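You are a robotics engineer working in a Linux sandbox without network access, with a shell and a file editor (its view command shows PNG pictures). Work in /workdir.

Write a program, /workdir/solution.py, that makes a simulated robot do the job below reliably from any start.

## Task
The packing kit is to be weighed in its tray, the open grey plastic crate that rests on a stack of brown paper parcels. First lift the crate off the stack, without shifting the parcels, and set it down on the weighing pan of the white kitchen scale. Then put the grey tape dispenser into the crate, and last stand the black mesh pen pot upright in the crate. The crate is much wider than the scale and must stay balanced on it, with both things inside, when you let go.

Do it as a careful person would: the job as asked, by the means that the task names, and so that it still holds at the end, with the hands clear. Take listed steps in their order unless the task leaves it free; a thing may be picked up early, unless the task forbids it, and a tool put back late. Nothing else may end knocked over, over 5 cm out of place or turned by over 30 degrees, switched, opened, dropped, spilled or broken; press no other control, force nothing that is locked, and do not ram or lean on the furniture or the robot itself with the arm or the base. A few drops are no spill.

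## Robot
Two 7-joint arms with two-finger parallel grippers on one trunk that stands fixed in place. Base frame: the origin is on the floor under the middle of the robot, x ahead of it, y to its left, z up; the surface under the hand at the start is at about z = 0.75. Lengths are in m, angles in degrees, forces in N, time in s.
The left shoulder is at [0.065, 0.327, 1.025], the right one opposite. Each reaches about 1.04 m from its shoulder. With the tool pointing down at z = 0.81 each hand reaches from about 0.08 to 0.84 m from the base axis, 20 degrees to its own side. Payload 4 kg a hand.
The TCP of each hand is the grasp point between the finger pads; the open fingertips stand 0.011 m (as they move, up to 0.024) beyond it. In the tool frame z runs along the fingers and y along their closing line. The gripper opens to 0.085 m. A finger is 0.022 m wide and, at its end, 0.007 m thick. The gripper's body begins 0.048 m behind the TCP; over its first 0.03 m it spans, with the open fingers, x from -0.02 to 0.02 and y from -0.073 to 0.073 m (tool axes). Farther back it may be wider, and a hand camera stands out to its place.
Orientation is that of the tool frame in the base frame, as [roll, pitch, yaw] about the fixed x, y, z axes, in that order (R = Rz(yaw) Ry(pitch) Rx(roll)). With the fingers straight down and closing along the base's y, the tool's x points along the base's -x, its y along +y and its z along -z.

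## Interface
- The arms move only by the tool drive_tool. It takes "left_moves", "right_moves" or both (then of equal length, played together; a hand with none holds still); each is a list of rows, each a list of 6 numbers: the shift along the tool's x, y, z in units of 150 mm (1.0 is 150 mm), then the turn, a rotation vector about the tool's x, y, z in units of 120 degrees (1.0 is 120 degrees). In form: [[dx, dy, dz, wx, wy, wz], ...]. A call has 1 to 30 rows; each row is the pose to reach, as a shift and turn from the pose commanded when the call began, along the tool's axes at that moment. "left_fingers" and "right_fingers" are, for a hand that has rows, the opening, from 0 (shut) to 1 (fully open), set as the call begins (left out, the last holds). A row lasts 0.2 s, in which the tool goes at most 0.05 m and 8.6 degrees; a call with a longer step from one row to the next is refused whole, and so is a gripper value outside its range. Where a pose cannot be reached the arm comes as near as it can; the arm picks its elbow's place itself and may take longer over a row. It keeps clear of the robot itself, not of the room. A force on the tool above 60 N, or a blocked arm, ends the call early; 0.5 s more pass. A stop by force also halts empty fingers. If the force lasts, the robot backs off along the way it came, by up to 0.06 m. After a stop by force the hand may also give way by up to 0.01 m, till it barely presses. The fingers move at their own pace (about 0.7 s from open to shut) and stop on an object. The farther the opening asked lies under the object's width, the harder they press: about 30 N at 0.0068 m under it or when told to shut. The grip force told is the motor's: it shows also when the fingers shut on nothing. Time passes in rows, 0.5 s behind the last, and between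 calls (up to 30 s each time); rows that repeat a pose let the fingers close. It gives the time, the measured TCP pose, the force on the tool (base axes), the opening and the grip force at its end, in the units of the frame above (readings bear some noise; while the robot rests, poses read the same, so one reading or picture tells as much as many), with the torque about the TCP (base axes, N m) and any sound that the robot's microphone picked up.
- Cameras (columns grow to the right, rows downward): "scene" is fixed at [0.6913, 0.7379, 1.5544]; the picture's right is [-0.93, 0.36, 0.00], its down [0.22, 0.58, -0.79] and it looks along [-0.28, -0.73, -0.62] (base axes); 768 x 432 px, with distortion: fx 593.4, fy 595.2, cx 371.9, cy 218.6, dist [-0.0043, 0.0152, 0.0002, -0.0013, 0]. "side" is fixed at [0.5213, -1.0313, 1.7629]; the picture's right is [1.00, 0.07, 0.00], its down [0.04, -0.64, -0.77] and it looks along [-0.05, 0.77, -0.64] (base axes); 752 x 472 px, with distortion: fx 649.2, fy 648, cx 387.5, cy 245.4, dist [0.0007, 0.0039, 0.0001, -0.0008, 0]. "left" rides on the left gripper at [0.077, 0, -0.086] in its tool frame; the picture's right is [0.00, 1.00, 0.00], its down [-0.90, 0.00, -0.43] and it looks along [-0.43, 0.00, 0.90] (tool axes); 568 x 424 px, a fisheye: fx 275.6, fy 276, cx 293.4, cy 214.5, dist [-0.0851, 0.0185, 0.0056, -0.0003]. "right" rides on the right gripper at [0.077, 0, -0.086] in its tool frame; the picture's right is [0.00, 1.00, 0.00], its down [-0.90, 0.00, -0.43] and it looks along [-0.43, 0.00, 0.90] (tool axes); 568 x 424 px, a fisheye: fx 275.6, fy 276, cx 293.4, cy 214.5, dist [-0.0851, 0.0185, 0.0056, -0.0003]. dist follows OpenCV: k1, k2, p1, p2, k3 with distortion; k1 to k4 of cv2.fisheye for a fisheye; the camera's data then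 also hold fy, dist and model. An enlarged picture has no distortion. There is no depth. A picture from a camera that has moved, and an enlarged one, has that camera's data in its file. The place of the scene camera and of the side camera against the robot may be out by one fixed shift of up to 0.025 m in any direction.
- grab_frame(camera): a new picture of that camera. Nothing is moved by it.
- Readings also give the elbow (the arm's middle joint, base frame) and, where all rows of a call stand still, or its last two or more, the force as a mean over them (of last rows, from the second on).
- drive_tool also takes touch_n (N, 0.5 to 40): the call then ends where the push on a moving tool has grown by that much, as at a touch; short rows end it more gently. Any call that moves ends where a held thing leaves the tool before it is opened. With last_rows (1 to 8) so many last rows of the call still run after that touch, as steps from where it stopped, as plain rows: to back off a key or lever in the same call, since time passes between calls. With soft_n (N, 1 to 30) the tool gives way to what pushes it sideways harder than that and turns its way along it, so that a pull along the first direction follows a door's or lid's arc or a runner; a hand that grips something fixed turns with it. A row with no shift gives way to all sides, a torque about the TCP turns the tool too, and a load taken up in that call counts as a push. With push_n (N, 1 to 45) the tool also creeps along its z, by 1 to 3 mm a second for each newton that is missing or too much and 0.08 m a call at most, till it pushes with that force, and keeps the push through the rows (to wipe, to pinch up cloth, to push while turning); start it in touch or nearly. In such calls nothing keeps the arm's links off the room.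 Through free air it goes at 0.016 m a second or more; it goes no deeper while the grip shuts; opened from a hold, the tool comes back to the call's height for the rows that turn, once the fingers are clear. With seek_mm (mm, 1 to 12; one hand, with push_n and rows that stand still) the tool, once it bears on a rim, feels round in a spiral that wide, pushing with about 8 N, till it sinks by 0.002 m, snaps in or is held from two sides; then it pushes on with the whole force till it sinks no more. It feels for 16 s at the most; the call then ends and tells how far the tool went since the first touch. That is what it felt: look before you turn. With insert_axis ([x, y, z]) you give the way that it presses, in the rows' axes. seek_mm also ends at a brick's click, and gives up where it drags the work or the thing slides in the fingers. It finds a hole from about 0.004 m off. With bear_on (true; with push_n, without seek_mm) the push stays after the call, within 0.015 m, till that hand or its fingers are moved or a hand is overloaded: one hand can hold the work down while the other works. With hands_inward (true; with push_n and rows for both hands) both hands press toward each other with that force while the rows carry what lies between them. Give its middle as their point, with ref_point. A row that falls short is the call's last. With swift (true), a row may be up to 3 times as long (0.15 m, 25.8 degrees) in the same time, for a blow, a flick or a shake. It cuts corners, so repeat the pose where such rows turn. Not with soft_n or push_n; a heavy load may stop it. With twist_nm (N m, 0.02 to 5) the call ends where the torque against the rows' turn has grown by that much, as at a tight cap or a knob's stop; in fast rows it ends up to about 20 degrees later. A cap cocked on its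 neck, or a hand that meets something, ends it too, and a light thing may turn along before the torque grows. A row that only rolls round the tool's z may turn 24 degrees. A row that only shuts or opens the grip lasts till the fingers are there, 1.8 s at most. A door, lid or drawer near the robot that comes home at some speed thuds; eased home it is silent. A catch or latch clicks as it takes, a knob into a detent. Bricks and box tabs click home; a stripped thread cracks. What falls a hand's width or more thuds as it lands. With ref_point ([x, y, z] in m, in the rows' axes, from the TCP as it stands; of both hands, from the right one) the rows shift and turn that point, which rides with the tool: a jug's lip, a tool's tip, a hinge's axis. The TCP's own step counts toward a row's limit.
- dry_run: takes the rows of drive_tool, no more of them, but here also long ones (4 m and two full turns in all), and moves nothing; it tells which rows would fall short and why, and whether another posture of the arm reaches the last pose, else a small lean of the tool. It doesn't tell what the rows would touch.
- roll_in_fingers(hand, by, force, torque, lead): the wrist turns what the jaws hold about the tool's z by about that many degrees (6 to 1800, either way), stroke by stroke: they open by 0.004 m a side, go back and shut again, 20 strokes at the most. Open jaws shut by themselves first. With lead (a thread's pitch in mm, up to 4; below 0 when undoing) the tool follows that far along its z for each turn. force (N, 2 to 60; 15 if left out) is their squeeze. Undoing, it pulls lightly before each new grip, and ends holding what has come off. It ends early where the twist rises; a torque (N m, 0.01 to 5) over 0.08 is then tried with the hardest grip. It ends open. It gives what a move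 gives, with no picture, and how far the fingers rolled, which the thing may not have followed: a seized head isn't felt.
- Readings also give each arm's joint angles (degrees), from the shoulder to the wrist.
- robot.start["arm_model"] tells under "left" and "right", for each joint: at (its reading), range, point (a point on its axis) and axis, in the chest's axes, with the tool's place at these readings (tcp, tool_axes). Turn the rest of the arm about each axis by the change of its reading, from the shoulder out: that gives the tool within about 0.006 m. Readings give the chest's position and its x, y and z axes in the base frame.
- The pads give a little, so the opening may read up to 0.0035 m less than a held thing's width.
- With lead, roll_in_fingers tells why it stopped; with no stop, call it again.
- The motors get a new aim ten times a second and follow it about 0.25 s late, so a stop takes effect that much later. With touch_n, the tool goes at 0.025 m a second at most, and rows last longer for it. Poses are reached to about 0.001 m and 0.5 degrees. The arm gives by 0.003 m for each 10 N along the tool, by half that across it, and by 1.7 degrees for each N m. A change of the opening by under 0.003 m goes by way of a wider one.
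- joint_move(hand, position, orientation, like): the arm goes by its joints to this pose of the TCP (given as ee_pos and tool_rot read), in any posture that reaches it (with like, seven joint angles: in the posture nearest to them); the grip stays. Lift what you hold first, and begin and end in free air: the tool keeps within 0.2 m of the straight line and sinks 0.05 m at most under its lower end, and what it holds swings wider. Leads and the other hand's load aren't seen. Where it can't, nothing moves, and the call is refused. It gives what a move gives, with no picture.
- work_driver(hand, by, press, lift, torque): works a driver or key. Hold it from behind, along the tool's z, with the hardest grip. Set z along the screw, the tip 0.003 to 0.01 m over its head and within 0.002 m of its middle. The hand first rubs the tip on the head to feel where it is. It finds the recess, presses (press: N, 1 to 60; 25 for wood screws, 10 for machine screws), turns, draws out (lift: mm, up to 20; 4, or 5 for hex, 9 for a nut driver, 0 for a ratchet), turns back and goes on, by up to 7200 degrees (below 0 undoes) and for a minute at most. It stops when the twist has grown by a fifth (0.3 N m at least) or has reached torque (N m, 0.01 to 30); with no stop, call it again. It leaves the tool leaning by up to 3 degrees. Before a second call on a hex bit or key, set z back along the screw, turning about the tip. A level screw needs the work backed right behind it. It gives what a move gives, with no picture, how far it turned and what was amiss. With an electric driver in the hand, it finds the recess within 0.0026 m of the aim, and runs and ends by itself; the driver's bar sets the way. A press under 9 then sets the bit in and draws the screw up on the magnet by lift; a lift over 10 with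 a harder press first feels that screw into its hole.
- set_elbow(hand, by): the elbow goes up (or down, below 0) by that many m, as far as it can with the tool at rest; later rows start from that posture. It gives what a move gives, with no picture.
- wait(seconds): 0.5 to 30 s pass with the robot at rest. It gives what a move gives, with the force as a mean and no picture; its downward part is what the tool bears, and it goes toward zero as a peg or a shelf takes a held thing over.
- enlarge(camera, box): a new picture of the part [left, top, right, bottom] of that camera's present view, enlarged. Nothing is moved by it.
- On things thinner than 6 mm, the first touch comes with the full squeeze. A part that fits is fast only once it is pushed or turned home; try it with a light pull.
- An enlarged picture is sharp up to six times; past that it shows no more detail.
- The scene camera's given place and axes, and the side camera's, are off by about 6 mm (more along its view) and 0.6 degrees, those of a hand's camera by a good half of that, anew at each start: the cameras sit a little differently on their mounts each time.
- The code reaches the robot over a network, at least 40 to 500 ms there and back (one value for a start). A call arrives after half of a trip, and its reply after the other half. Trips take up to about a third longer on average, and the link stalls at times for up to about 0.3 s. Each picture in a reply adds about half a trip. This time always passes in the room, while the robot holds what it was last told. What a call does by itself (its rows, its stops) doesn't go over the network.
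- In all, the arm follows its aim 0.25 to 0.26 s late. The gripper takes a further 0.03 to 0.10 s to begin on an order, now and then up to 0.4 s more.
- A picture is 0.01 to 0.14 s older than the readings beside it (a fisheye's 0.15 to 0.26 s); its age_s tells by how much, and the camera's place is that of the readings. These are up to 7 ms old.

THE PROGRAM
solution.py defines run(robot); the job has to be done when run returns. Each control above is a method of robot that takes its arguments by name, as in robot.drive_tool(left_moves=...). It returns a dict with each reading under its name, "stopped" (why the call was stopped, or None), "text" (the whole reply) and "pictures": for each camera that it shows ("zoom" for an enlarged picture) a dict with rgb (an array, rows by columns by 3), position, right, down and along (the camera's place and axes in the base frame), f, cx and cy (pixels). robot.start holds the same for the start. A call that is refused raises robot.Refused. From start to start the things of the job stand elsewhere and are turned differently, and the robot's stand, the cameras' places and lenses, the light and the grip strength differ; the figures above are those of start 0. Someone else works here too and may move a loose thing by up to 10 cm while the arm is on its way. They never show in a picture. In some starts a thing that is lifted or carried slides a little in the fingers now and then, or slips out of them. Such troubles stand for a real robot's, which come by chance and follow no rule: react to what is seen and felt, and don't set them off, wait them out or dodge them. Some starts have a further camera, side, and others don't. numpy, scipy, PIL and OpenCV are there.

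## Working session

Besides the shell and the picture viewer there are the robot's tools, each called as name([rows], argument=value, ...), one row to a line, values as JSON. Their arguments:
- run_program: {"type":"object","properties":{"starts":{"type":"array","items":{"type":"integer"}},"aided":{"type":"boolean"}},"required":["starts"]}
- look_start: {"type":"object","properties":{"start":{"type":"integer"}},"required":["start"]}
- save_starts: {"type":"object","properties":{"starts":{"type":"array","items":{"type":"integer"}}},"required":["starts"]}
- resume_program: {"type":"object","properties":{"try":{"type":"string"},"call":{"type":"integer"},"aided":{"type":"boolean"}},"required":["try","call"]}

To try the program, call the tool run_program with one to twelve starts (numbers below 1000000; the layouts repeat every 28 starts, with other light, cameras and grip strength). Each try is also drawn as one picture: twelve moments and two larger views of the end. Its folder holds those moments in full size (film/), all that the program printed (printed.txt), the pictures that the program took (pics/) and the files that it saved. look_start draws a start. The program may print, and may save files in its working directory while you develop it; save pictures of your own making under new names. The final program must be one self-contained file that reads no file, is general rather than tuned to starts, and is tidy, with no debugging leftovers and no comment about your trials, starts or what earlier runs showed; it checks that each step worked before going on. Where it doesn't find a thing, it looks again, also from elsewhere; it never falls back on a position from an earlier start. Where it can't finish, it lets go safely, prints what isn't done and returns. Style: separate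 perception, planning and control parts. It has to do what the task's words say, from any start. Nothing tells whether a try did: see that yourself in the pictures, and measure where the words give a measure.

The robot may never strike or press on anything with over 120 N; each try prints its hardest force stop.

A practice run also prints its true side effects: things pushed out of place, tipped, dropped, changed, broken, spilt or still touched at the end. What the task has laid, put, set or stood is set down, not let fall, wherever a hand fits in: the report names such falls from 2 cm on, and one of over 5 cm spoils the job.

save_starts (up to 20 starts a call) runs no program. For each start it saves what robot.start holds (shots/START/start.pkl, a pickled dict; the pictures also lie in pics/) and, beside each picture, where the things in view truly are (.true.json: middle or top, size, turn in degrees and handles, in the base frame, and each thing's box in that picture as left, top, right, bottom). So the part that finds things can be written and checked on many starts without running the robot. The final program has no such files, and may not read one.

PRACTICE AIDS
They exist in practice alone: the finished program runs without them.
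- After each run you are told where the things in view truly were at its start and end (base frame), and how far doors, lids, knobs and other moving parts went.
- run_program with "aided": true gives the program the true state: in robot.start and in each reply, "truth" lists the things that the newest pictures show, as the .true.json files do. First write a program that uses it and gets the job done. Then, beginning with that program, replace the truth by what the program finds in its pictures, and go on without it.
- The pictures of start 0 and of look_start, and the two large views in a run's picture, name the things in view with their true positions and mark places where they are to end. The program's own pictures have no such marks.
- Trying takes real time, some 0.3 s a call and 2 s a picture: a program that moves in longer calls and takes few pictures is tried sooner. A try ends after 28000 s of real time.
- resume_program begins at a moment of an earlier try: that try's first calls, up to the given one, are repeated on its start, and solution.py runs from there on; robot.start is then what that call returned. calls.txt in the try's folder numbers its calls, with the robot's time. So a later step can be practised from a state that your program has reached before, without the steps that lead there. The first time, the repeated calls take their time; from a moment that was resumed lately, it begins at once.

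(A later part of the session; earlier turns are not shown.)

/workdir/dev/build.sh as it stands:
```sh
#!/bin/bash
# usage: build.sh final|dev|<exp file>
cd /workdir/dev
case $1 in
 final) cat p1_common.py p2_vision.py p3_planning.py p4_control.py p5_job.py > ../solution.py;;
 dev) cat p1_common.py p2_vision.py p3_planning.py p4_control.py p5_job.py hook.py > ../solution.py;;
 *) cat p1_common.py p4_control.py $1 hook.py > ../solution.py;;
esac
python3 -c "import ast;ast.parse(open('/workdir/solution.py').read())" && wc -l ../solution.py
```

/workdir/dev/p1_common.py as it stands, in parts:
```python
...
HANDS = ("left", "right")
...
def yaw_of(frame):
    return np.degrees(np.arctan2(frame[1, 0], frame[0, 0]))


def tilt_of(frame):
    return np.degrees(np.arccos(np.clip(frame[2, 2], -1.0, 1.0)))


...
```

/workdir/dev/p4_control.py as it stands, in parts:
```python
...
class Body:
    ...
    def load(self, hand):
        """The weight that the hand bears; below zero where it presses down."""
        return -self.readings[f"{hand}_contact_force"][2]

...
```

```bash
cd /workdir; cat dev/p4_control.py dev/p5_job.py
```

```text
# ======================================================================================
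# Control: the arms and the fingers
# ======================================================================================

class Slip(Setback):
    """A held thing has left the fingers."""


class Body:
    """Drives the two hands along paths of tool poses and keeps their latest readings."""

    ROWS_A_CALL = 28
    SETTLING_ROWS = 2

    def __init__(self, robot):
        self.robot = robot
        self.readings = robot.start

    def tool(self, hand):
        rotation = Rotation.from_euler("xyz", self.readings[f"{hand}_tool_rot"], degrees=True)
        return pose(self.readings[f"{hand}_ee_pos"], rotation.as_matrix())

    def opening(self, hand):
        return self.readings[f"{hand}_width"]

    def load(self, hand):
        """The weight that the hand bears; below zero where it presses down."""
        return -self.readings[f"{hand}_contact_force"][2]

    def _rows(self, hand, path):
        relative = np.linalg.inv(self.tool(hand)) @ np.asarray(path)
        turns = Rotation.from_matrix(relative[:, :3, :3]).as_rotvec(degrees=True)
        for index in range(1, len(turns)):
            if np.linalg.norm(turns[index] - turns[index - 1]) > 180.0:
                turns[index] -= 360.0 * unit(turns[index])
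        return np.hstack([relative[:, :3, 3] / 0.15, turns / 120.0]).tolist()

    def _drive(self, **arguments):
        """Makes one call and tells whether it ended at the touch that was asked for."""
        try:
            self.readings = self.robot.drive_tool(**arguments)
        except self.robot.Refused as refusal:
            raise Setback(f"a move was refused: {refusal}") from refusal
        stopped = self.readings["stopped"]
        if stopped and "left the tool" in stopped:
            raise Slip("the held thing slipped out of the fingers")
        if stopped and "as much as was asked" not in stopped:
            raise Setback(f"a move was stopped: {stopped}")
        return bool(stopped)

    def follow(self, paths, touch=None):
        """Plays the hands' paths together. With touch (N), tells whether a touch ended them early."""
        count = max(len(path) for path in paths.values())
        guard = {"touch_n": touch} if touch else {}
        for first in range(0, count, self.ROWS_A_CALL):
            last = first + self.ROWS_A_CALL
            steps = np.arange(first, last if last < count else count + self.SETTLING_ROWS)
            moves = {f"{hand}_moves": self._rows(hand, path[np.minimum(steps, len(path) - 1)])
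                     for hand, path in paths.items()}
            if self._drive(**moves, **guard):
                return True
            for hand, path in paths.items():
                if distance(self.tool(hand), path[min(steps[-1], len(path) - 1)]) > 0.008:
                    raise Setback(f"the {hand} hand fell short of its path")
        return False

    def set_fingers(self, hands, opening):
        """Opens the fingers to a width; at zero they shut with their full force."""
        if opening and all(abs(self.opening(hand) - opening) < 0.003 for hand in hands):
            return
        arguments = {}
        for hand in hands:
            arguments[f"{hand}_moves"] = [[0.0] * 6] * 5
            arguments[f"{hand}_fingers"] = min(opening / FULL_OPENING, 1.0)
        self._drive(**arguments)

    def weigh(self, hands):
        """The steady load on each of the hands."""
        self.readings = self.robot.wait(seconds=0.5)
        return np.array([self.load(hand) for hand in hands])

    def can_follow(self, hand, *legs):
        """Whether the robot says that the hand reaches the poses along these paths, one after another."""
        picks = [leg[index] for leg in legs
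                 for index in np.unique(np.linspace(len(leg) - 1, 0, 30 // max(len(legs), 1)).round().astype(int))]
        try:
            reply = self.robot.dry_run(**{f"{hand}_moves": self._rows(hand, picks)})
        except self.robot.Refused:
            return False
        return "fall short" not in reply["text"]


# ======================================================================================
# The job
# ======================================================================================

class Job:
    """Keeps what is known of the things, and does whichever step is next till all is done."""

    SETBACKS_ALLOWED = 14
    STEPS_ALLOWED = 30
    LOOKS_ALLOWED = 14

    def __init__(self, robot):
        self.body = Body(robot)
        self.eyes = Eyes(robot, self.body)
        self.arms = {hand: Arm(hand, robot.start) for hand in HANDS}
        self.things = {}        # the pose of each thing whose place is known
        self.lost = {}          # where each of the others was last
        self.dropped = set()    # things that fell and haven't been set down since
        self.held = None        # the thing in the fingers
        self.grasps = {}        # for each hand on it, the tool in the thing's frame
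        self.surveyed = False

    # ---- Moving about ----

    def solids_round(self, hand, without=()):
        other, = set(HANDS) - {hand}
        return [*obstacles(self.things, without), hand_solid(self.body.tool(other))]

    def free_way(self, hand, goal, opening):
        """A way for the empty hand that meets nothing and that the arm can follow, or None."""
        way = self.arms[hand].route(self.body.tool(hand), goal, hand_balls(opening), self.solids_round(hand), FREE)
        return way if way is not None and self.body.can_follow(hand, way) else None

    def go_to_first(self, hand, goals):
        """Takes the empty hand to the first of the goals that it can get to."""
        for goal in goals[:12]:
            way = self.free_way(hand, goal, self.body.opening(hand))
            if way is not None:
                self.body.follow({hand: way})
                return
        raise Setback(f"the {hand} hand finds no free way")

    def rest(self, hand):
        if distance(self.body.tool(hand), self.arms[hand].rest) > 0.02:
            self.go_to_first(hand, [self.arms[hand].rest])

    def go_straight(self, goals, step, touch=None):
        return self.body.follow({hand: self.arms[hand].line(self.body.tool(hand), goal, step)
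                                 for hand, goal in goals.items()}, touch)

    # ---- Looking ----

    def look_at(self, points, hand=None, eyes_used=(), turned_by=0.0):
        """Takes a picture of the points with the given hand, or else with the one on their side."""
        if hand is None:
            hand = "left" if points[:, 1].mean() > 0.0 else "right"
            self.rest(*(set(HANDS) - {hand}))
        arm, tool = self.arms[hand], self.body.tool(hand)
        lookouts = arm.lookouts(tool, points, self.solids_round(hand), eyes_used)
        self.go_to_first(hand, lookouts[np.abs(arm.heading(lookouts) - arm.heading(tool)) >= turned_by])
        self.body.set_fingers([hand], FULL_OPENING)
        return self.eyes.look(hand)

    def spot_in(self, views, kind):
        """Searches the whole of some views for a thing and tells whether it is in one."""
        sightings = []
        for view in views:
            middle, radius = view.eye + 0.15 * view.frame[:3, 2], 0.5
            if kind == "stack":
                middle, radius = self.things["crate"][:3, 3], 0.05
            sightings.append(recognise(view, kind, self.things, middle, radius))
        sighting = best_of(sightings)
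        if sighting is not None:
            self.things[kind] = sighting.frame
            self.lost.pop(kind, None)
        return sighting is not None

    def find(self, kind, views=()):
        """Finds a thing in the given views, or else by looking from one place after another."""
        views = list(views)
        if self.spot_in(views, kind):
            return
        last = self.lost.get(kind, self.things.get("crate" if kind == "stack" else "scale"))
        near = self.body.tool("right")[:3, 3] if last is None else last[:3, 3]
        for count in range(self.LOOKS_ALLOWED):
            at_last_place = kind in self.lost and count < 2
            point = near if at_last_place else next_place_to_search(views, obstacles(self.things), near)
            views.append(self.look_at(patch_around(point), eyes_used=[view.eye for view in views]))
            if self.spot_in(views[-1:], kind):
                return
        raise Setback(f"the {kind} is nowhere to be seen")

    def lose(self, kind):
        self.lost[kind] = self.things.pop(kind)

    def confirm(self, view, kind):
        """Brings a thing's pose up to date from a view that shows it. Tells how far it has moved."""
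        before = self.things[kind]
        sighting = track(view, kind, self.things)
        if kind != self.held:
            nearby = recognise(view, kind, self.things, before[:3, 3], 0.13)
            if nearby is not None and (sighting is None or nearby.merit > 1.1 * sighting.merit):
                sighting = nearby
        if sighting is None:
            self.lose(kind)
            raise Setback(f"the {kind} isn't where it was")
        moved = displacement(kind, before, sighting.frame)
        if kind != "scale" or moved > 0.005:
            self.things[kind] = sighting.frame
        return moved

    def glance(self, view, kinds):
        """Confirms those of the things that a view shows well."""
        for kind in kinds:
            points = place(self.things[kind], SHAPES[kind].points)
            if (view.sees(points, self.solids_round(view.hand, without=(kind,))).mean() > 0.9
                    and distance(view.frame, self.things[kind]) < 0.55):
                self.confirm(view, kind)

    def survey(self):
        """Finds everything, and on the way the errors of the cameras' mounts."""
        for kind in ("crate", "scale", "stack"):
            self.find(kind, self.eyes.views)
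        self.spot_in(self.eyes.views, "fan")
        self.look_at(place(self.things["scale"], SHAPES["scale"].points), "right", turned_by=80.0)
        self.look_at(place(self.things["crate"], SHAPES["crate"].points[:140]), "left", turned_by=80.0)
        crate = self.things["crate"]
        height = TABLE_Z + min(STACK_SIZE[2], SCALE_SIZE[2], key=lambda top: abs(TABLE_Z + top - crate[2, 3]))
        self.things.update(self.eyes.calibrate({"scale": self.things["scale"], "stack": self.things["stack"],
                                                "crate": level_pose(*crate[:2, 3], height, yaw_of(crate))}))
        self.spot_in(self.eyes.views, "fan")
        for kind in LOOSE:
            self.find(kind, self.eyes.views)
        self.surveyed = True

    def inspect(self):
        """Looks at the crate on the scale, at the button beside it, and at what is in it."""
        scale = self.things["scale"]
        view = self.look_at(place(scale, [BUTTON_MIDDLE - (0.02, y, 0.0) for y in (0.02, -0.05, -0.12)]), "right")
        self.confirm(view, "crate")
        self.confirm(view, "scale")
        for kind in LOOSE:
            if is_in_crate(self.things, kind):
                self.confirm(view, kind)

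    # ---- Taking and setting down ----

    def take(self, kind, grasps, ways):
        """Goes along the ways to just over a thing, looks, reaches down, looks again and grips it."""
        handling, hands = HANDLING[kind], list(grasps)
        self.body.set_fingers(hands, handling.opening)
        self.body.follow(ways)
        if self.confirm(self.eyes.look(hands[0]), kind) > 0.02:
            raise Setback(f"the {kind} has been moved")
        tools = {hand: self.things[kind] @ grasp for hand, grasp in grasps.items()}
        waiting = {hand: tool @ handling.back_off for hand, tool in tools.items()}
        self.go_straight(waiting, CAREFUL)
        try:
            if self.go_straight(tools, GUARDED, touch=5.0):
                raise Setback(f"a finger met something on its way to the {kind}")
            self.check_still_there(kind, hands[0])
            self.body.set_fingers(hands, 0.0)
            self.check_hold(kind, hands)
        except Setback:
            self.body.set_fingers(hands, handling.opening)
            self.go_straight(waiting, CAREFUL)
            raise
        self.held = kind
        self.grasps = {hand: np.linalg.inv(self.things[kind]) @ self.body.tool(hand) for hand in hands}

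    def check_still_there(self, kind, hand):
        frame = self.things[kind]
        sighting = fit(self.eyes.look(hand), kind, frame, obstacles(self.things, without=(kind,)))
        if sighting.score < 0.6 * SHAPES[kind].bar or displacement(kind, frame, sighting.frame) > 0.01:
            raise Setback(f"the {kind} isn't between the fingers")

    def check_hold(self, kind, hands):
        least, most = HANDLING[kind].widths
        if not all(least <= self.body.opening(hand) <= most for hand in hands):
            raise Slip(f"the fingers have no proper hold on the {kind}")

    def held_pose(self):
        hand, grasp = next(iter(self.grasps.items()))
        return self.body.tool(hand) @ np.linalg.inv(grasp)

    def carry(self, frames, touch=None):
        """Takes the held thing through these poses."""
        try:
            touched = self.body.follow({hand: frames @ grasp for hand, grasp in self.grasps.items()}, touch)
        finally:
            self.things[self.held] = self.held_pose()
        self.check_hold(self.held, self.grasps)
        return touched

    def carry_straight(self, goal, step):
        self.carry(thing_line(self.held_pose(), goal, step))

    def set_down(self, goal):
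        """Lowers the held thing from over its goal till it stands there, and lets go."""
        kind, handling = self.held, HANDLING[self.held]
        close, beyond = shifted(goal, 0.025 * Z), shifted(goal, -0.015 * Z)
        start = self.held_pose()
        close = close if start[2, 3] > close[2, 3] else start
        touched = self.carry(np.concatenate([thing_line(start, close, GUARDED), thing_line(close, beyond, CREEPING)]),
                             handling.touch)
        if not touched or self.held_pose()[2, 3] - goal[2, 3] > handling.leeway:
            self.carry_straight(start, CAREFUL)
            raise Setback(f"the {kind} didn't come to rest where it should")
        self.let_go()
        self.things[kind] = goal

    def let_go(self):
        """Hands the weight over to the support, opens the fingers and draws them clear."""
        hands, handling = list(self.grasps), HANDLING[self.held]
        for _ in range(3):
            if self.body.weigh(hands).mean() < 1.5:
                break
            self.carry_straight(shifted(self.held_pose(), -0.001 * Z), CREEPING)
        self.dropped.discard(self.held)
        self.held, self.grasps = None, {}
        self.body.set_fingers(hands, min(max(self.body.opening(hand) for hand in hands) + 0.02, FULL_OPENING))
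        self.go_straight({hand: self.body.tool(hand) @ handling.back_off for hand in hands}, CAREFUL)

    def deliver(self, bring, goal):
        """Brings the held thing to its goal and sets it down; failing that, back to where it was."""
        home = self.things[self.held]
        try:
            self.set_down(bring(goal))
        except Slip:
            raise
        except Setback:
            if self.held:
                self.set_down(bring(home, retreating=True))
            raise

    # ---- The crate ----

    def move_crate(self):
        berth = plan_berth(self.things)
        for kind in LOOSE:
            if is_in_the_way(self.arms.values(), self.things, kind, berth):
                self.set_aside(kind, berth)
                return
        grasps, ways = {}, {}
        for hand in HANDS:
            grasps[hand], ways[hand] = self.choose_wall_grasp(self.arms[hand], berth)
        self.take("crate", grasps, ways)
        self.deliver(self.bring_crate, berth)
        self.rest("left")
        self.inspect()

    def choose_wall_grasp(self, arm, berth):
        crate, handling = self.things["crate"], HANDLING["crate"]
        lifted = shifted(crate, 0.03 * Z)
        stations = np.array([crate, *thing_line(lifted, over(berth, lifted[2, 3]), 0.1), berth])
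        for grasp in wall_grasps(arm, crate, berth):
            way = arm.route(self.body.tool(arm.hand), crate @ grasp @ handling.back_off, hand_balls(handling.opening),
                            obstacles(self.things), FREE)
            if way is not None and self.body.can_follow(arm.hand, way, stations @ grasp):
                return grasp, way
        raise Setback(f"the {arm.hand} hand can't reach the crate")

    def regard_crate(self):
        """Sees how the crate hangs in the fingers now, and returns the view."""
        view = self.eyes.look("right")
        self.confirm(view, "crate")
        self.grasps = {hand: np.linalg.inv(self.things["crate"]) @ self.body.tool(hand) for hand in HANDS}
        return view

    def bring_crate(self, goal, retreating=False):
        """Lifts the crate clear and carries it over its goal, which follows the scale if that moves."""
        height = max(self.held_pose()[2, 3], goal[2, 3]) + 0.03
        self.carry_straight(over(self.held_pose(), height), CAREFUL / 2)
        if retreating:
            self.carry_straight(over(goal, height), LADEN)
            return goal
        for share in (0.5, 1.0):
            self.glance(self.regard_crate(), ["scale"])
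            goal = plan_berth(self.things)
            path = thing_line(self.held_pose(), over(goal, height), LADEN)
            self.carry(path[:int(np.ceil(share * len(path)))])
        self.regard_crate()
        self.carry_straight(over(goal, height), CAREFUL)
        return goal

    # ---- The dispenser and the pot ----

    def set_aside(self, kind, berth):
        """Moves a thing out of the crate's way, onto bare table."""
        print(f"The {kind} is in the crate's way and is set aside first.")
        kept_free = solids_of("crate", berth)
        for _ in range(4):
            spots = spots_on_table(self.things, kind, berth, BareTable(self.eyes.views, self.things))
            if self.transfer(kind, spots, kept_free):
                return
            point = next_place_to_search(self.eyes.views, obstacles({**self.things, "berth": berth}, without=("berth",)) + kept_free,
                                         self.things[kind][:3, 3])
            self.look_at(patch_around(point))
        raise Setback(f"there is no place to set the {kind} aside")

    def pack(self, kind):
        if not self.transfer(kind, spots_in_crate(self.things, kind)):
            raise Setback(f"there is no way to get the {kind} into the crate")

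    def transfer(self, kind, spots, kept_free=()):
        """Takes a loose thing to the best of the spots that it can get to. Tells whether there was one."""
        tools = {hand: self.body.tool(hand) for hand in HANDS}
        for plan in plan_transfers(self.arms.values(), tools, self.things, kind, spots, kept_free)[:8]:
            hand = plan.arm.hand
            self.rest(*(set(HANDS) - {hand}))
            taking, setting = self.things[kind] @ plan.grasp, plan.spot @ plan.grasp
            way = plan.arm.route(self.body.tool(hand), taking @ HANDLING[kind].back_off,
                                 hand_balls(HANDLING[kind].opening), self.solids_round(hand), FREE)
            onward = self.laden_way(hand, kind, plan.grasp, taking, plan.spot)
            if way is not None and onward is not None and self.body.can_follow(hand, way, [taking], onward, [setting]):
                self.take(kind, {hand: plan.grasp}, {hand: way})
                self.deliver(self.bring_thing, plan.spot)
                self.confirm(self.eyes.look(hand), kind)
                return True
        return False

    def laden_way(self, hand, kind, grasp, start, spot):
        """The tool's way with a thing in the fingers to over a spot, clear of the crate's rim; or None."""
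        load = OUTLINES[kind].copy()
        load[:, :3] = local(grasp, load[:, :3])
        balls = np.vstack([hand_balls(HANDLING[kind].opening), load])
        return self.arms[hand].route(start, shifted(spot, 0.125 * Z) @ grasp, balls, self.solids_round(hand, (kind,)), LADEN)

    def bring_thing(self, goal, retreating=False):
        (hand, grasp), = self.grasps.items()
        way = self.laden_way(hand, self.held, grasp, self.body.tool(hand), goal)
        if way is None:
            raise Setback(f"there is no free way for the {self.held}")
        self.carry(way @ np.linalg.inv(grasp))
        return goal

    # ---- The whole ----

    def undone(self):
        """What is left to do, in the task's order."""
        known = {"crate", "scale"} <= set(self.things)
        steps = [] if known and crate_is_on_pan(self.things) and "crate" not in self.dropped else ["crate"]
        return steps + [kind for kind in LOOSE if not known or kind not in self.things or kind in self.dropped
                        or not is_in_crate(self.things, kind)]

    def recover(self, slipped):
        """Leaves both hands empty and clear after a setback."""
        if self.held is None:
            return
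        kind, hands = self.held, list(self.grasps)
        if not slipped:
            self.carry(thing_line(self.held_pose(), over(self.held_pose(), TABLE_Z - 0.02), GUARDED), HANDLING[kind].touch)
            self.let_go()
        else:
            self.dropped.add(kind)
            self.held, self.grasps = None, {}
            self.body.set_fingers(hands, HANDLING[kind].opening)
            self.go_straight({hand: shifted(self.body.tool(hand), 0.05 * Z) for hand in hands}, CAREFUL)
        self.lose(kind)

    def next_step(self):
        """Does one step, and tells whether the job was then seen to be done."""
        if not self.surveyed:
            self.survey()
        for kind in list(self.lost):
            self.find(kind)
        steps = self.undone()
        if not steps:
            self.rest("left")
            self.inspect()
            return not self.undone()
        if steps[0] == "crate":
            self.move_crate()
        else:
            self.pack(steps[0])
        return False

    def work(self):
        setbacks = 0
        for _ in range(self.STEPS_ALLOWED):
            try:
                if self.next_step():
                    return
            except Setback as setback:
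                print(f"Setback: {setback}.")
                self.recover(isinstance(setback, Slip))
                setbacks += 1
                if setbacks > self.SETBACKS_ALLOWED:
                    return


def run(robot):
    job = Job(robot)
    job.work()
    for hand in HANDS:
        job.rest(hand)
    names = {"crate": "the crate isn't seen to stand on the scale's pan",
             "dispenser": "the tape dispenser isn't seen to be set down in the crate",
             "pot": "the pen pot isn't seen to stand upright in the crate"}
    left = [names[kind] for kind in job.undone()]
    print("Not done: " + "; ".join(left) + "." if left else "Done: the kit stands in its crate on the scale.")
```

```bash
cd /workdir; cat dev/rec.py; cat dev/t_start.py; cat dev/sheet.py
```

```text
import pickle, glob, cv2, numpy as np
def records(d):
    out=[]
    with open(d+'/record.pkl','rb') as f:
        while True:
            try: name,a,rep=pickle.load(f)
            except EOFError: break
            if isinstance(rep,dict):
                for p in (rep.get('pictures') or {}).values(): p['rgb']=cv2.imdecode(p['rgb'],cv2.IMREAD_COLOR)
            out.append((name,a,rep))
    return out
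exec(open('/workdir/dev/lib.py').read())
cv2.setNumThreads(1)
for i in map(int,sys.argv[1:]):
    s=pickle.load(open(f'/workdir/shots/{i}/start.pkl','rb')); T=truth(i); out=[]; things={}
    V=[start_view(s,h) for h in HANDS]
    for k in ('crate','scale','fan','stack','dispenser','pot'):
        t=time.time(); S=[]
        for v in V:
            mid,r=(things['crate'][:3,3],0.05) if k=='stack' else (v.eye+0.15*v.frame[:3,2],0.5)
            S+=list(sightings_near(v,k,things,mid,r,np.eye(4)))
        b=best_of(S); good=[x for x in S if distance(x.frame,T[k])<0.025]; bad=[x for x in S if distance(x.frame,T[k])>=0.025 and x.seen>=SHAPES[k].least]
        if b: things[k]=b.frame
        out.append(f"{k[:3]} "+(f"{err(b.frame,T[k])} {b.score:.2f}/{b.seen:.2f}" if b else f"NONE {max([x.score for x in good],default=0):.2f}")+f" ({max([x.score for x in bad],default=0):.2f})"+(f" {time.time()-t:.0f}s" if i<2 else ''))
    print(i,'|'.join(out),flush=True)
import cv2, sys, numpy as np
def sheet(files,out,cols,w):
    ims=[]
    for f in files:
        im=cv2.imread(f)
        if im is None: im=np.zeros((100,150,3),np.uint8)
        ims.append((f,im))
    h=int(w*ims[0][1].shape[0]/ims[0][1].shape[1])
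    rows=(len(ims)+cols-1)//cols
    S=np.zeros((rows*h,cols*w,3),np.uint8)
    for i,(f,im) in enumerate(ims):
        im=cv2.resize(im,(w,h),interpolation=cv2.INTER_AREA)
        cv2.putText(im,f[-34:],(3,12),0,0.4,(0,255,255),1)
        S[i//cols*h:(i//cols+1)*h,i%cols*w:(i%cols+1)*w]=im
    cv2.imwrite(out,S)
if __name__=='__main__':
    sheet(sys.argv[4:],sys.argv[1],int(sys.argv[2]),int(sys.argv[3]))
```

View /workdir/start0/pics/000_scene.png

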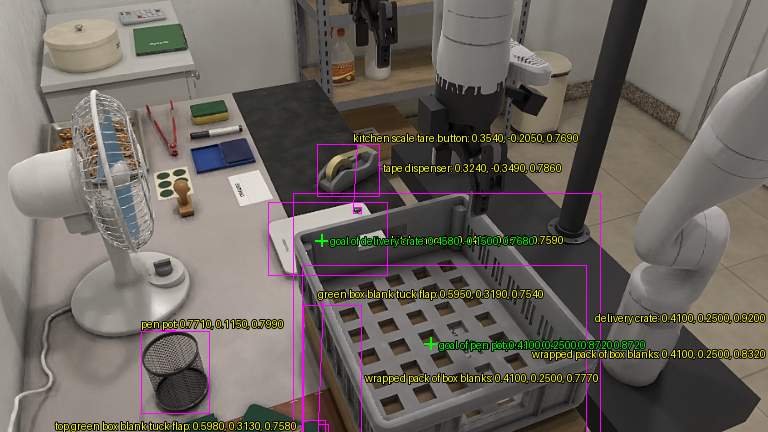

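```bash
cd /workdir; for d in runs/003_start12 runs/004_start12 runs/005_start12; do echo == $d; ls $d; cat $d/printed.txt | tail -12 | cut -c1-250; done; ls runs/006_start13; cat runs/006_start13/calls.txt | head -30
```

```text
== runs/003_start12
calls.txt
film.png
printed.txt
solution.py
heard: click
stopped in row 12 (left hand): the force on the tool changed by as much as was asked; the commanded pose now lies on the row's line, as far along as the tool got
grip t 31.1 None []
    left [0.5091, 0.0748, 0.873] [-179.7, 0.7, -179.1] F [-1.1, -2.9, -0.4] T [-0.04, -0.05, 0.01] w 0.0516 0.0 J [-0.1, 49.8, -55.5, 86.2, 43.6, 66.5, 115.7]
    right [0.5072, -0.2758, 0.8728] [180.0, -0.4, -179.2] F [-0.8, 0.0, 0.6] T [0.04, 0.04, 0.03] w 0.0514 0.1 J [-27.5, 44.1, -56.9, 98.7, 41.5, 61.4, 137.3]
move t 33.6 None []
    left [0.5094, 0.0777, 1.0487] [179.9, -0.2, 180.0] F [0.4, -0.7, -0.2] T [0.04, 0.0, -0.02] w 0.0511 0.0 J [1.0, 40.5, -60.5, 65.9, 34.3, 91.3, 126.3]
    right [0.5077, -0.2764, 1.0514] [180.0, 0.0, 179.9] F [0.3, 0.1, 0.0] T [-0.01, 0.01, -0.01] w 0.0514 0.0 J [-30.7, 32.8, -65.1, 79.8, 29.5, 85.6, 147.0]
move t 36.4 None []
    left [0.5091, 0.2977, 1.1005] [179.9, -0.1, 180.0] F [-0.7, 0.5, 0.0] T [-0.06, -0.02, 0.0] w 0.0511 0.0 J [-32.9, 32.5, -68.7, 71.9, 30.2, 94.5, 150.2]
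    right [0.5086, -0.0992, 1.0471] [180.0, -0.2, 179.9] F [-0.2, 0.4, 0.0] T [-0.01, -0.02, -0.02] w 0.0514 0.0 J [-1.9, 38.4, -58.8, 68.8, 31.9, 89.3, 128.9]
[{"name": "delivery crate", "centre": [0.508, -0.099, 0.828], "size": [0.36, 0.3, 0.12], "yaw": -90.0, "tilt": 0, "foot_top_z": [0.768, 0.889], "handles": [[0.509, 0.076, 0.873], [0.508, -0.274, 0.873]]}, {"name": "kitchen scale pan", "top": [0.508, 
== runs/004_start12
calls.txt
film.png
printed.txt
solution.py
-0.008 -0.012 [-2.2, -2.1, -0.2] [2.2, 1.7, -1.1] [0.5, 0.0633, 0.8724] [0.5001, -0.2867, 0.8727] click
   {'name': 'delivery crate', 'centre': [0.499, -0.112, 0.828], 'size': [0.36, 0.3, 0.12], 'yaw': -90.0, 'tilt': 0, 'foot_top_z': [0.768, 0.889], 'handles': [[0.501, 0.063, 0.873], [0.498, -0.287, 0.873]]} {'name': 'kitchen scale tare button', 'centr
0.04 -0.012 [-2.2, -2.6, -2.3] [2.4, 3.4, -1.2] [0.5479, 0.0628, 0.8727] [0.5471, -0.2874, 0.8724] click
   {'name': 'delivery crate', 'centre': [0.546, -0.112, 0.828], 'size': [0.36, 0.3, 0.12], 'yaw': -91.0, 'tilt': 0, 'foot_top_z': [0.768, 0.889], 'handles': [[0.549, 0.063, 0.873], [0.545, -0.287, 0.873]]} {'name': 'kitchen scale tare button', 'centr
0.048 -0.005 [-1.5, -2.2, -1.1] [2.6, 1.7, 1.7] [0.5566, 0.0691, 0.8724] [0.5567, -0.2807, 0.8727] click
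   {'name': 'delivery crate', 'centre': [0.556, -0.106, 0.828], 'size': [0.36, 0.3, 0.12], 'yaw': -90.0, 'tilt': 0, 'foot_top_z': [0.767, 0.889], 'handles': [[0.557, 0.069, 0.873], [0.554, -0.281, 0.873]]} {'name': 'kitchen scale tare button', 'centr
0.055 -0.005 [-2.9, -2.3, -2.7] [1.6, 4.2, -1.6] [0.563, 0.0704, 0.8727] [0.5631, -0.2796, 0.8722] None
   {'name': 'delivery crate', 'centre': [0.562, -0.105, 0.828], 'size': [0.36, 0.3, 0.12], 'yaw': -90.0, 'tilt': 0, 'foot_top_z': [0.768, 0.888], 'handles': [[0.564, 0.07, 0.873], [0.561, -0.28, 0.873]]} {'name': 'kitchen scale tare button', 'centre'
0.062 -0.005 [-2.1, -3.1, -1.7] [1.4, 2.0, 0.5] [0.5704, 0.0702, 0.8722] [0.571, -0.2798, 0.8722] None
   {'name': 'delivery crate', 'centre': [0.57, -0.105, 0.828], 'size': [0.36, 0.3, 0.12], 'yaw': -90.0, 'tilt': 0, 'foot_top_z': [0.768, 0.888], 'handles': [[0.571, 0.07, 0.873], [0.569, -0.28, 0.873]]} {'name': 'kitchen scale tare button', 'centre':
== runs/005_start12
calls.txt
film.png
printed.txt
solution.py
grip t 52.7 None []
    left [0.8224, 0.1977, 0.8404] [179.9, 29.9, -180.0] F [0.6, 1.7, 1.4] T [0.1, 0.03, 0.0] w 0.0076 40.9 J [-3.8, 61.7, -38.6, 62.4, 60.0, 43.8, 133.1]
    right [0.4508, -0.2485, 0.95] [-179.8, -0.2, -179.7] F [0.6, -0.2, -6.1] T [0.02, 0.02, -0.02] w 0.0579 40.8 J [-15.7, 22.8, -37.4, 102.2, 15.9, 60.5, 152.7]
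{'name': 'pen pot', 'centre': [0.825, 0.162, 0.799], 'size': [0.08, 0.08, 0.098], 'yaw': 75.0, 'tilt': 1, 'foot_top_z': [0.75, 0.849]}
move t 55.2 None []
    left [0.8252, 0.1985, 0.869] [-179.9, 29.9, -179.9] F [0.2, 0.1, -0.7] T [0.09, -0.01, -0.01] w 0.0076 41.3 J [-4.1, 60.3, -40.3, 60.2, 57.9, 47.0, 136.2]
    right [0.4508, -0.2485, 0.95] [-179.8, -0.2, -179.7] F [-0.1, 0.3, -5.8] T [0.01, -0.01, 0.02] w 0.0579 40.3 J [-15.7, 22.8, -37.4, 102.2, 15.9, 60.5, 152.7]
{'name': 'pen pot', 'centre': [0.828, 0.163, 0.828], 'size': [0.08, 0.08, 0.098], 'yaw': 75.0, 'tilt': 1, 'foot_top_z': [0.779, 0.878]}
move t 58.1 None []
    left [0.7245, 0.1602, 1.0008] [-179.9, 29.9, -179.9] F [-1.0, -0.2, -0.6] T [0.07, 0.0, -0.02] w 0.0076 40.9 J [-4.4, 42.0, -44.5, 72.9, 51.6, 54.5, 131.0]
    right [0.4508, -0.2485, 0.95] [-179.8, -0.2, -179.7] F [0.2, 0.4, -6.3] T [0.03, -0.04, 0.02] w 0.0579 40.7 J [-15.7, 22.8, -37.4, 102.2, 15.9, 60.5, 152.7]
{'name': 'pen pot', 'centre': [0.727, 0.125, 0.96], 'size': [0.08, 0.08, 0.098], 'yaw': 75.0, 'tilt': 1, 'foot_top_z': [0.91, 1.01]}
calls.txt
film.png
printed.txt
solution.py
1 0.2 s grab_frame
2 3.0 s drive_tool
3 3.1 s grab_frame
4 4.5 s drive_tool
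5 4.6 s grab_frame
6 5.8 s drive_tool
7 9.2 s drive_tool
8 9.3 s grab_frame
9 11.3 s drive_tool
10 13.1 s drive_tool
11 13.2 s grab_frame
12 16.0 s drive_tool
13 16.1 s grab_frame
14 18.9 s drive_tool
15 19.0 s grab_frame
16 21.6 s drive_tool
17 24.4 s drive_tool
18 24.4 s grab_frame
19 26.3 s drive_tool
20 28.5 s drive_tool
21 28.5 s grab_frame
22 31.6 s drive_tool
23 31.7 s grab_frame
24 35.1 s drive_tool
25 36.1 s drive_tool
26 36.2 s grab_frame
27 38.0 s drive_tool
28 38.1 s grab_frame
29 39.7 s drive_tool
30 43.3 s drive_tool
```

```bash
cd /workdir/dev; cat > hook.py <<'EOF'


# ---- development only ----
import pickle as _pickle, time as _time, traceback as _tb
_state = {'n': 0, 't': 0.0, 'depth': 0, 'truth': {}}
def _log(*a):
    with open('log.txt', 'a') as f: print(f"[{_state['n']:3d} {_state['t']:6.1f}]" + ' ' * _state['depth'], *a, file=f)
def _fmt(x):
    if isinstance(x, np.ndarray) and x.shape == (4, 4): return f"({x[0,3]:.4f},{x[1,3]:.4f},{x[2,3]:.4f} y{yaw_of(x):.1f} t{tilt_of(x):.1f})"
    if isinstance(x, Sighting): return f"<{x.kind} {_fmt(x.frame)} {x.score:.2f}/{x.seen:.2f}>"
    if isinstance(x, View): return f"<view {x.hand} {getattr(x,'call','')}>"
    if isinstance(x, (float, np.floating)): return f"{x:.4f}"
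    if isinstance(x, (str, bool, int, np.bool_)) or x is None: return str(x)
    if isinstance(x, Arm): return x.hand
    return '.'
def _trace(owner, name):
    f = getattr(owner, name) if owner else globals()[name]
    def g(*a, **k):
        args = ' '.join(s for s in map(_fmt, a) if s != '.')
        quiet = name in ('track', 'recognise', 'can_follow', 'plan_berth', 'is_in_the_way', 'spot_in', 'confirm')
        if not quiet: _log(name, args)
        _state['depth'] += 1; t = _time.process_time()
        try: r = f(*a, **k)
        except Exception as e:
            _state['depth'] -= 1; _log(name, args if quiet else '', 'RAISED', repr(e)); raise
        _state['depth'] -= 1; t = _time.process_time() - t
        if quiet and not (name == 'can_follow' and r): _log(name, args, '->', _fmt(r), f"{t:.1f}s" if t > 1 else '')
        if name in ('survey', 'inspect'): _log('THINGS', {k: _fmt(v) for k, v in a[0].things.items()})
        if name == 'calibrate': _log('MOUNTS', {h: (np.round(m[:3,3]*1000,1).tolist(), np.round(Rotation.from_matrix(m[:3,:3]).as_rotvec(degrees=True),2).tolist()) for h, m in a[0].mounts.items()})
        if name == 'look': r.call = _state['n']
        return r
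    if owner: setattr(owner, name, g)
    else: globals()[name] = g
for _n in 'rest look_at spot_in find confirm survey inspect take set_down let_go move_crate bring_crate set_aside pack transfer bring_thing recover check_still_there'.split():
    if hasattr(Job, _n): _trace(Job, _n)
for _n in 'track recognise plan_berth is_in_the_way'.split(): _trace(None, _n)
_trace(Body, 'can_follow'); _trace(Eyes, 'calibrate'); _trace(Eyes, 'look')
class _Recorder:
    def __init__(s, robot):
        s._r = robot; s.Refused = robot.Refused; s.start = robot.start; s._f = open('record.pkl', 'wb'); s._put('start', {}, robot.start)
    def _put(s, name, args, rep):
        if isinstance(rep, dict):
            _state['t'] = rep.get('time_s', _state['t'])
            if rep.get('stopped') or 'heard' in rep['text']: _log('!', (rep.get('stopped') or '')[:90], [l for l in rep['text'].splitlines() if 'heard' in l])
            if name == 'dry_run' and 'fall short' in rep['text']: _log('!', rep['text'][:300].replace('\n', ' '))
            for t in rep.get('truth') or []:
                if t['name'] in ('delivery crate', 'tape dispenser', 'pen pot', 'kitchen scale pan'):
                    v = (t.get('centre') or t.get('top'), t.get('yaw'), t.get('tilt'))
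                    if _state['truth'].get(t['name']) != v and name in ('start', 'grab_frame'): _log('   TRUE', t['name'], *v); _state['truth'][t['name']] = v
            if rep.get('pictures'):
                rep = dict(rep); rep['pictures'] = {k: dict(v, rgb=cv2.imencode('.png', v['rgb'])[1]) for k, v in rep['pictures'].items() if name == 'grab_frame' or (name == 'start' and k in HANDS)}
        _pickle.dump((name, args, rep), s._f); s._f.flush()
    def __getattr__(s, name):
        def call(**a):
            _state['n'] += 1
            try: rep = getattr(s._r, name)(**a)
            except s.Refused as e:
                s._put(name, a, 'REFUSED ' + str(e)); _log('! REFUSED', e); raise
            s._put(name, a, rep); return rep
        return call
_run = run
def run(robot):
    try: _run(_Recorder(robot))
    except Exception:
        _log(_tb.format_exc()); print(_tb.format_exc()[-700:])
EOF
./build.sh dev; python3 - <<'EOF'
import pickle
s=pickle.load(open('/workdir/shots/12/start.pkl','rb'))
print(s.keys()); print(s['text'][:300])
EOF
```

```text
1576 ../solution.py
dict_keys(['stopped', 'text', 'time_s', 'left_ee_pos', 'left_tool_rot', 'left_contact_force', 'left_ft_torque', 'left_width', 'left_grip_force', 'left_joint angles', 'left_elbow', 'right_ee_pos', 'right_tool_rot', 'right_contact_force', 'right_ft_torque', 'right_width', 'right_grip_force', 'right_joint angles', 'right_elbow', 'chest position', 'chest axes', 'pictures', 'arm_model'])
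time_s: 0.0
left_ee_pos: [0.4238, 0.1789, 1.1274]
left_tool_rot: [180.0, 0.0, -180.0]
left_contact_force: [-0.2, 0.9, 0.0]
left_ft_torque: [0.0, 0.01, -0.01]
left_width: 0.0851
left_grip_force: 0.1
left_joint angles: [-19.8, 19.8, -61.7, 77.9, 17.4, 92.3, 140.2]
left_elbow: [0.1863, 0.3834, 1.4254]
```

run_program(starts=[12], aided=true)

```text
start 12: the program ran to its end; ended at 208 s after 79 calls; force stops 0; side effects: none; picture: runs/008_start12/film.png
truly, at the start (base frame, m): delivery crate middle [0.46, 0.3, 0.92], turned -90.0 degrees; kitchen scale pan top [0.508, -0.1, 0.768], turned -90.0 degrees; tape dispenser middle [0.406, -0.569, 0.786], turned -40.0 degrees; crate top [0.46, 0.3, 0.872], turned -90.0 degrees; pen pot middle [0.825, 0.159, 0.799], turned 75.0 degrees; wrapped pack of box blanks middle [0.46, 0.3, 0.832], turned -90.0 degrees; wrapped pack of box blanks middle [0.46, 0.3, 0.777], turned -90.0 degrees; kitchen scale tare button middle [0.404, -0.155, 0.769], slid to -0.0 (shut 0.0, open 0.002); kitchen scale middle [0.49, -0.1, 0.759], turned -90.0 degrees
truly, at the end (base frame, m): delivery crate middle [0.556, -0.102, 0.828], turned -78.0 degrees; kitchen scale pan top [0.508, -0.1, 0.768], turned -90.0 degrees; tape dispenser middle [0.518, -0.14, 0.816], turned -44.0 degrees; crate top [0.556, -0.102, 0.78], turned -78.0 degrees; pen pot middle [0.538, -0.017, 0.829], turned 101.0 degrees; wrapped pack of box blanks middle [0.46, 0.3, 0.832], turned -90.0 degrees
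truly, parts that move: kitchen scale tare button slides from 0 (shut) to 2 (open) mm: -0 at the start, -0 to -0 on the way, -0 at the end; top green box blank tuck flap turns from 90 (shut) to 0 (open) degrees: -0.1 at the start, -0.1 to -0.1 on the way, -0.1 at the end; desk fan vanes turns from 0 (shut) to 180 (open) degrees: -0 at the start, -0 to -0 on the way, -0 at the end; top green box blank right dust flap turns from 90 (shut) to 0 (open) degrees: -0 at the start, -0 to -0 on the way, -0 at the end; green box blank right dust flap turns from 90 (shut) to 0 (open) degrees: -0 at the start, -0 to -0 on the way, -0 at the end; green box blank right dust flap turns from 90 (shut) to 0 (open) degrees: -0 at the start, -0 to -0 on the way, -0 at the end; top green box blank lid turns from 90 (shut) to 0 (open) degrees: 0 at the start, 0 to 0 on the way, 0 at the end; beige box blank right dust flap turns from 90 (shut) to 0 (open) degrees: 163 at the start, 163 to 163 on the way, 163 at the end
Done: the kit stands in its crate on the scale.
```

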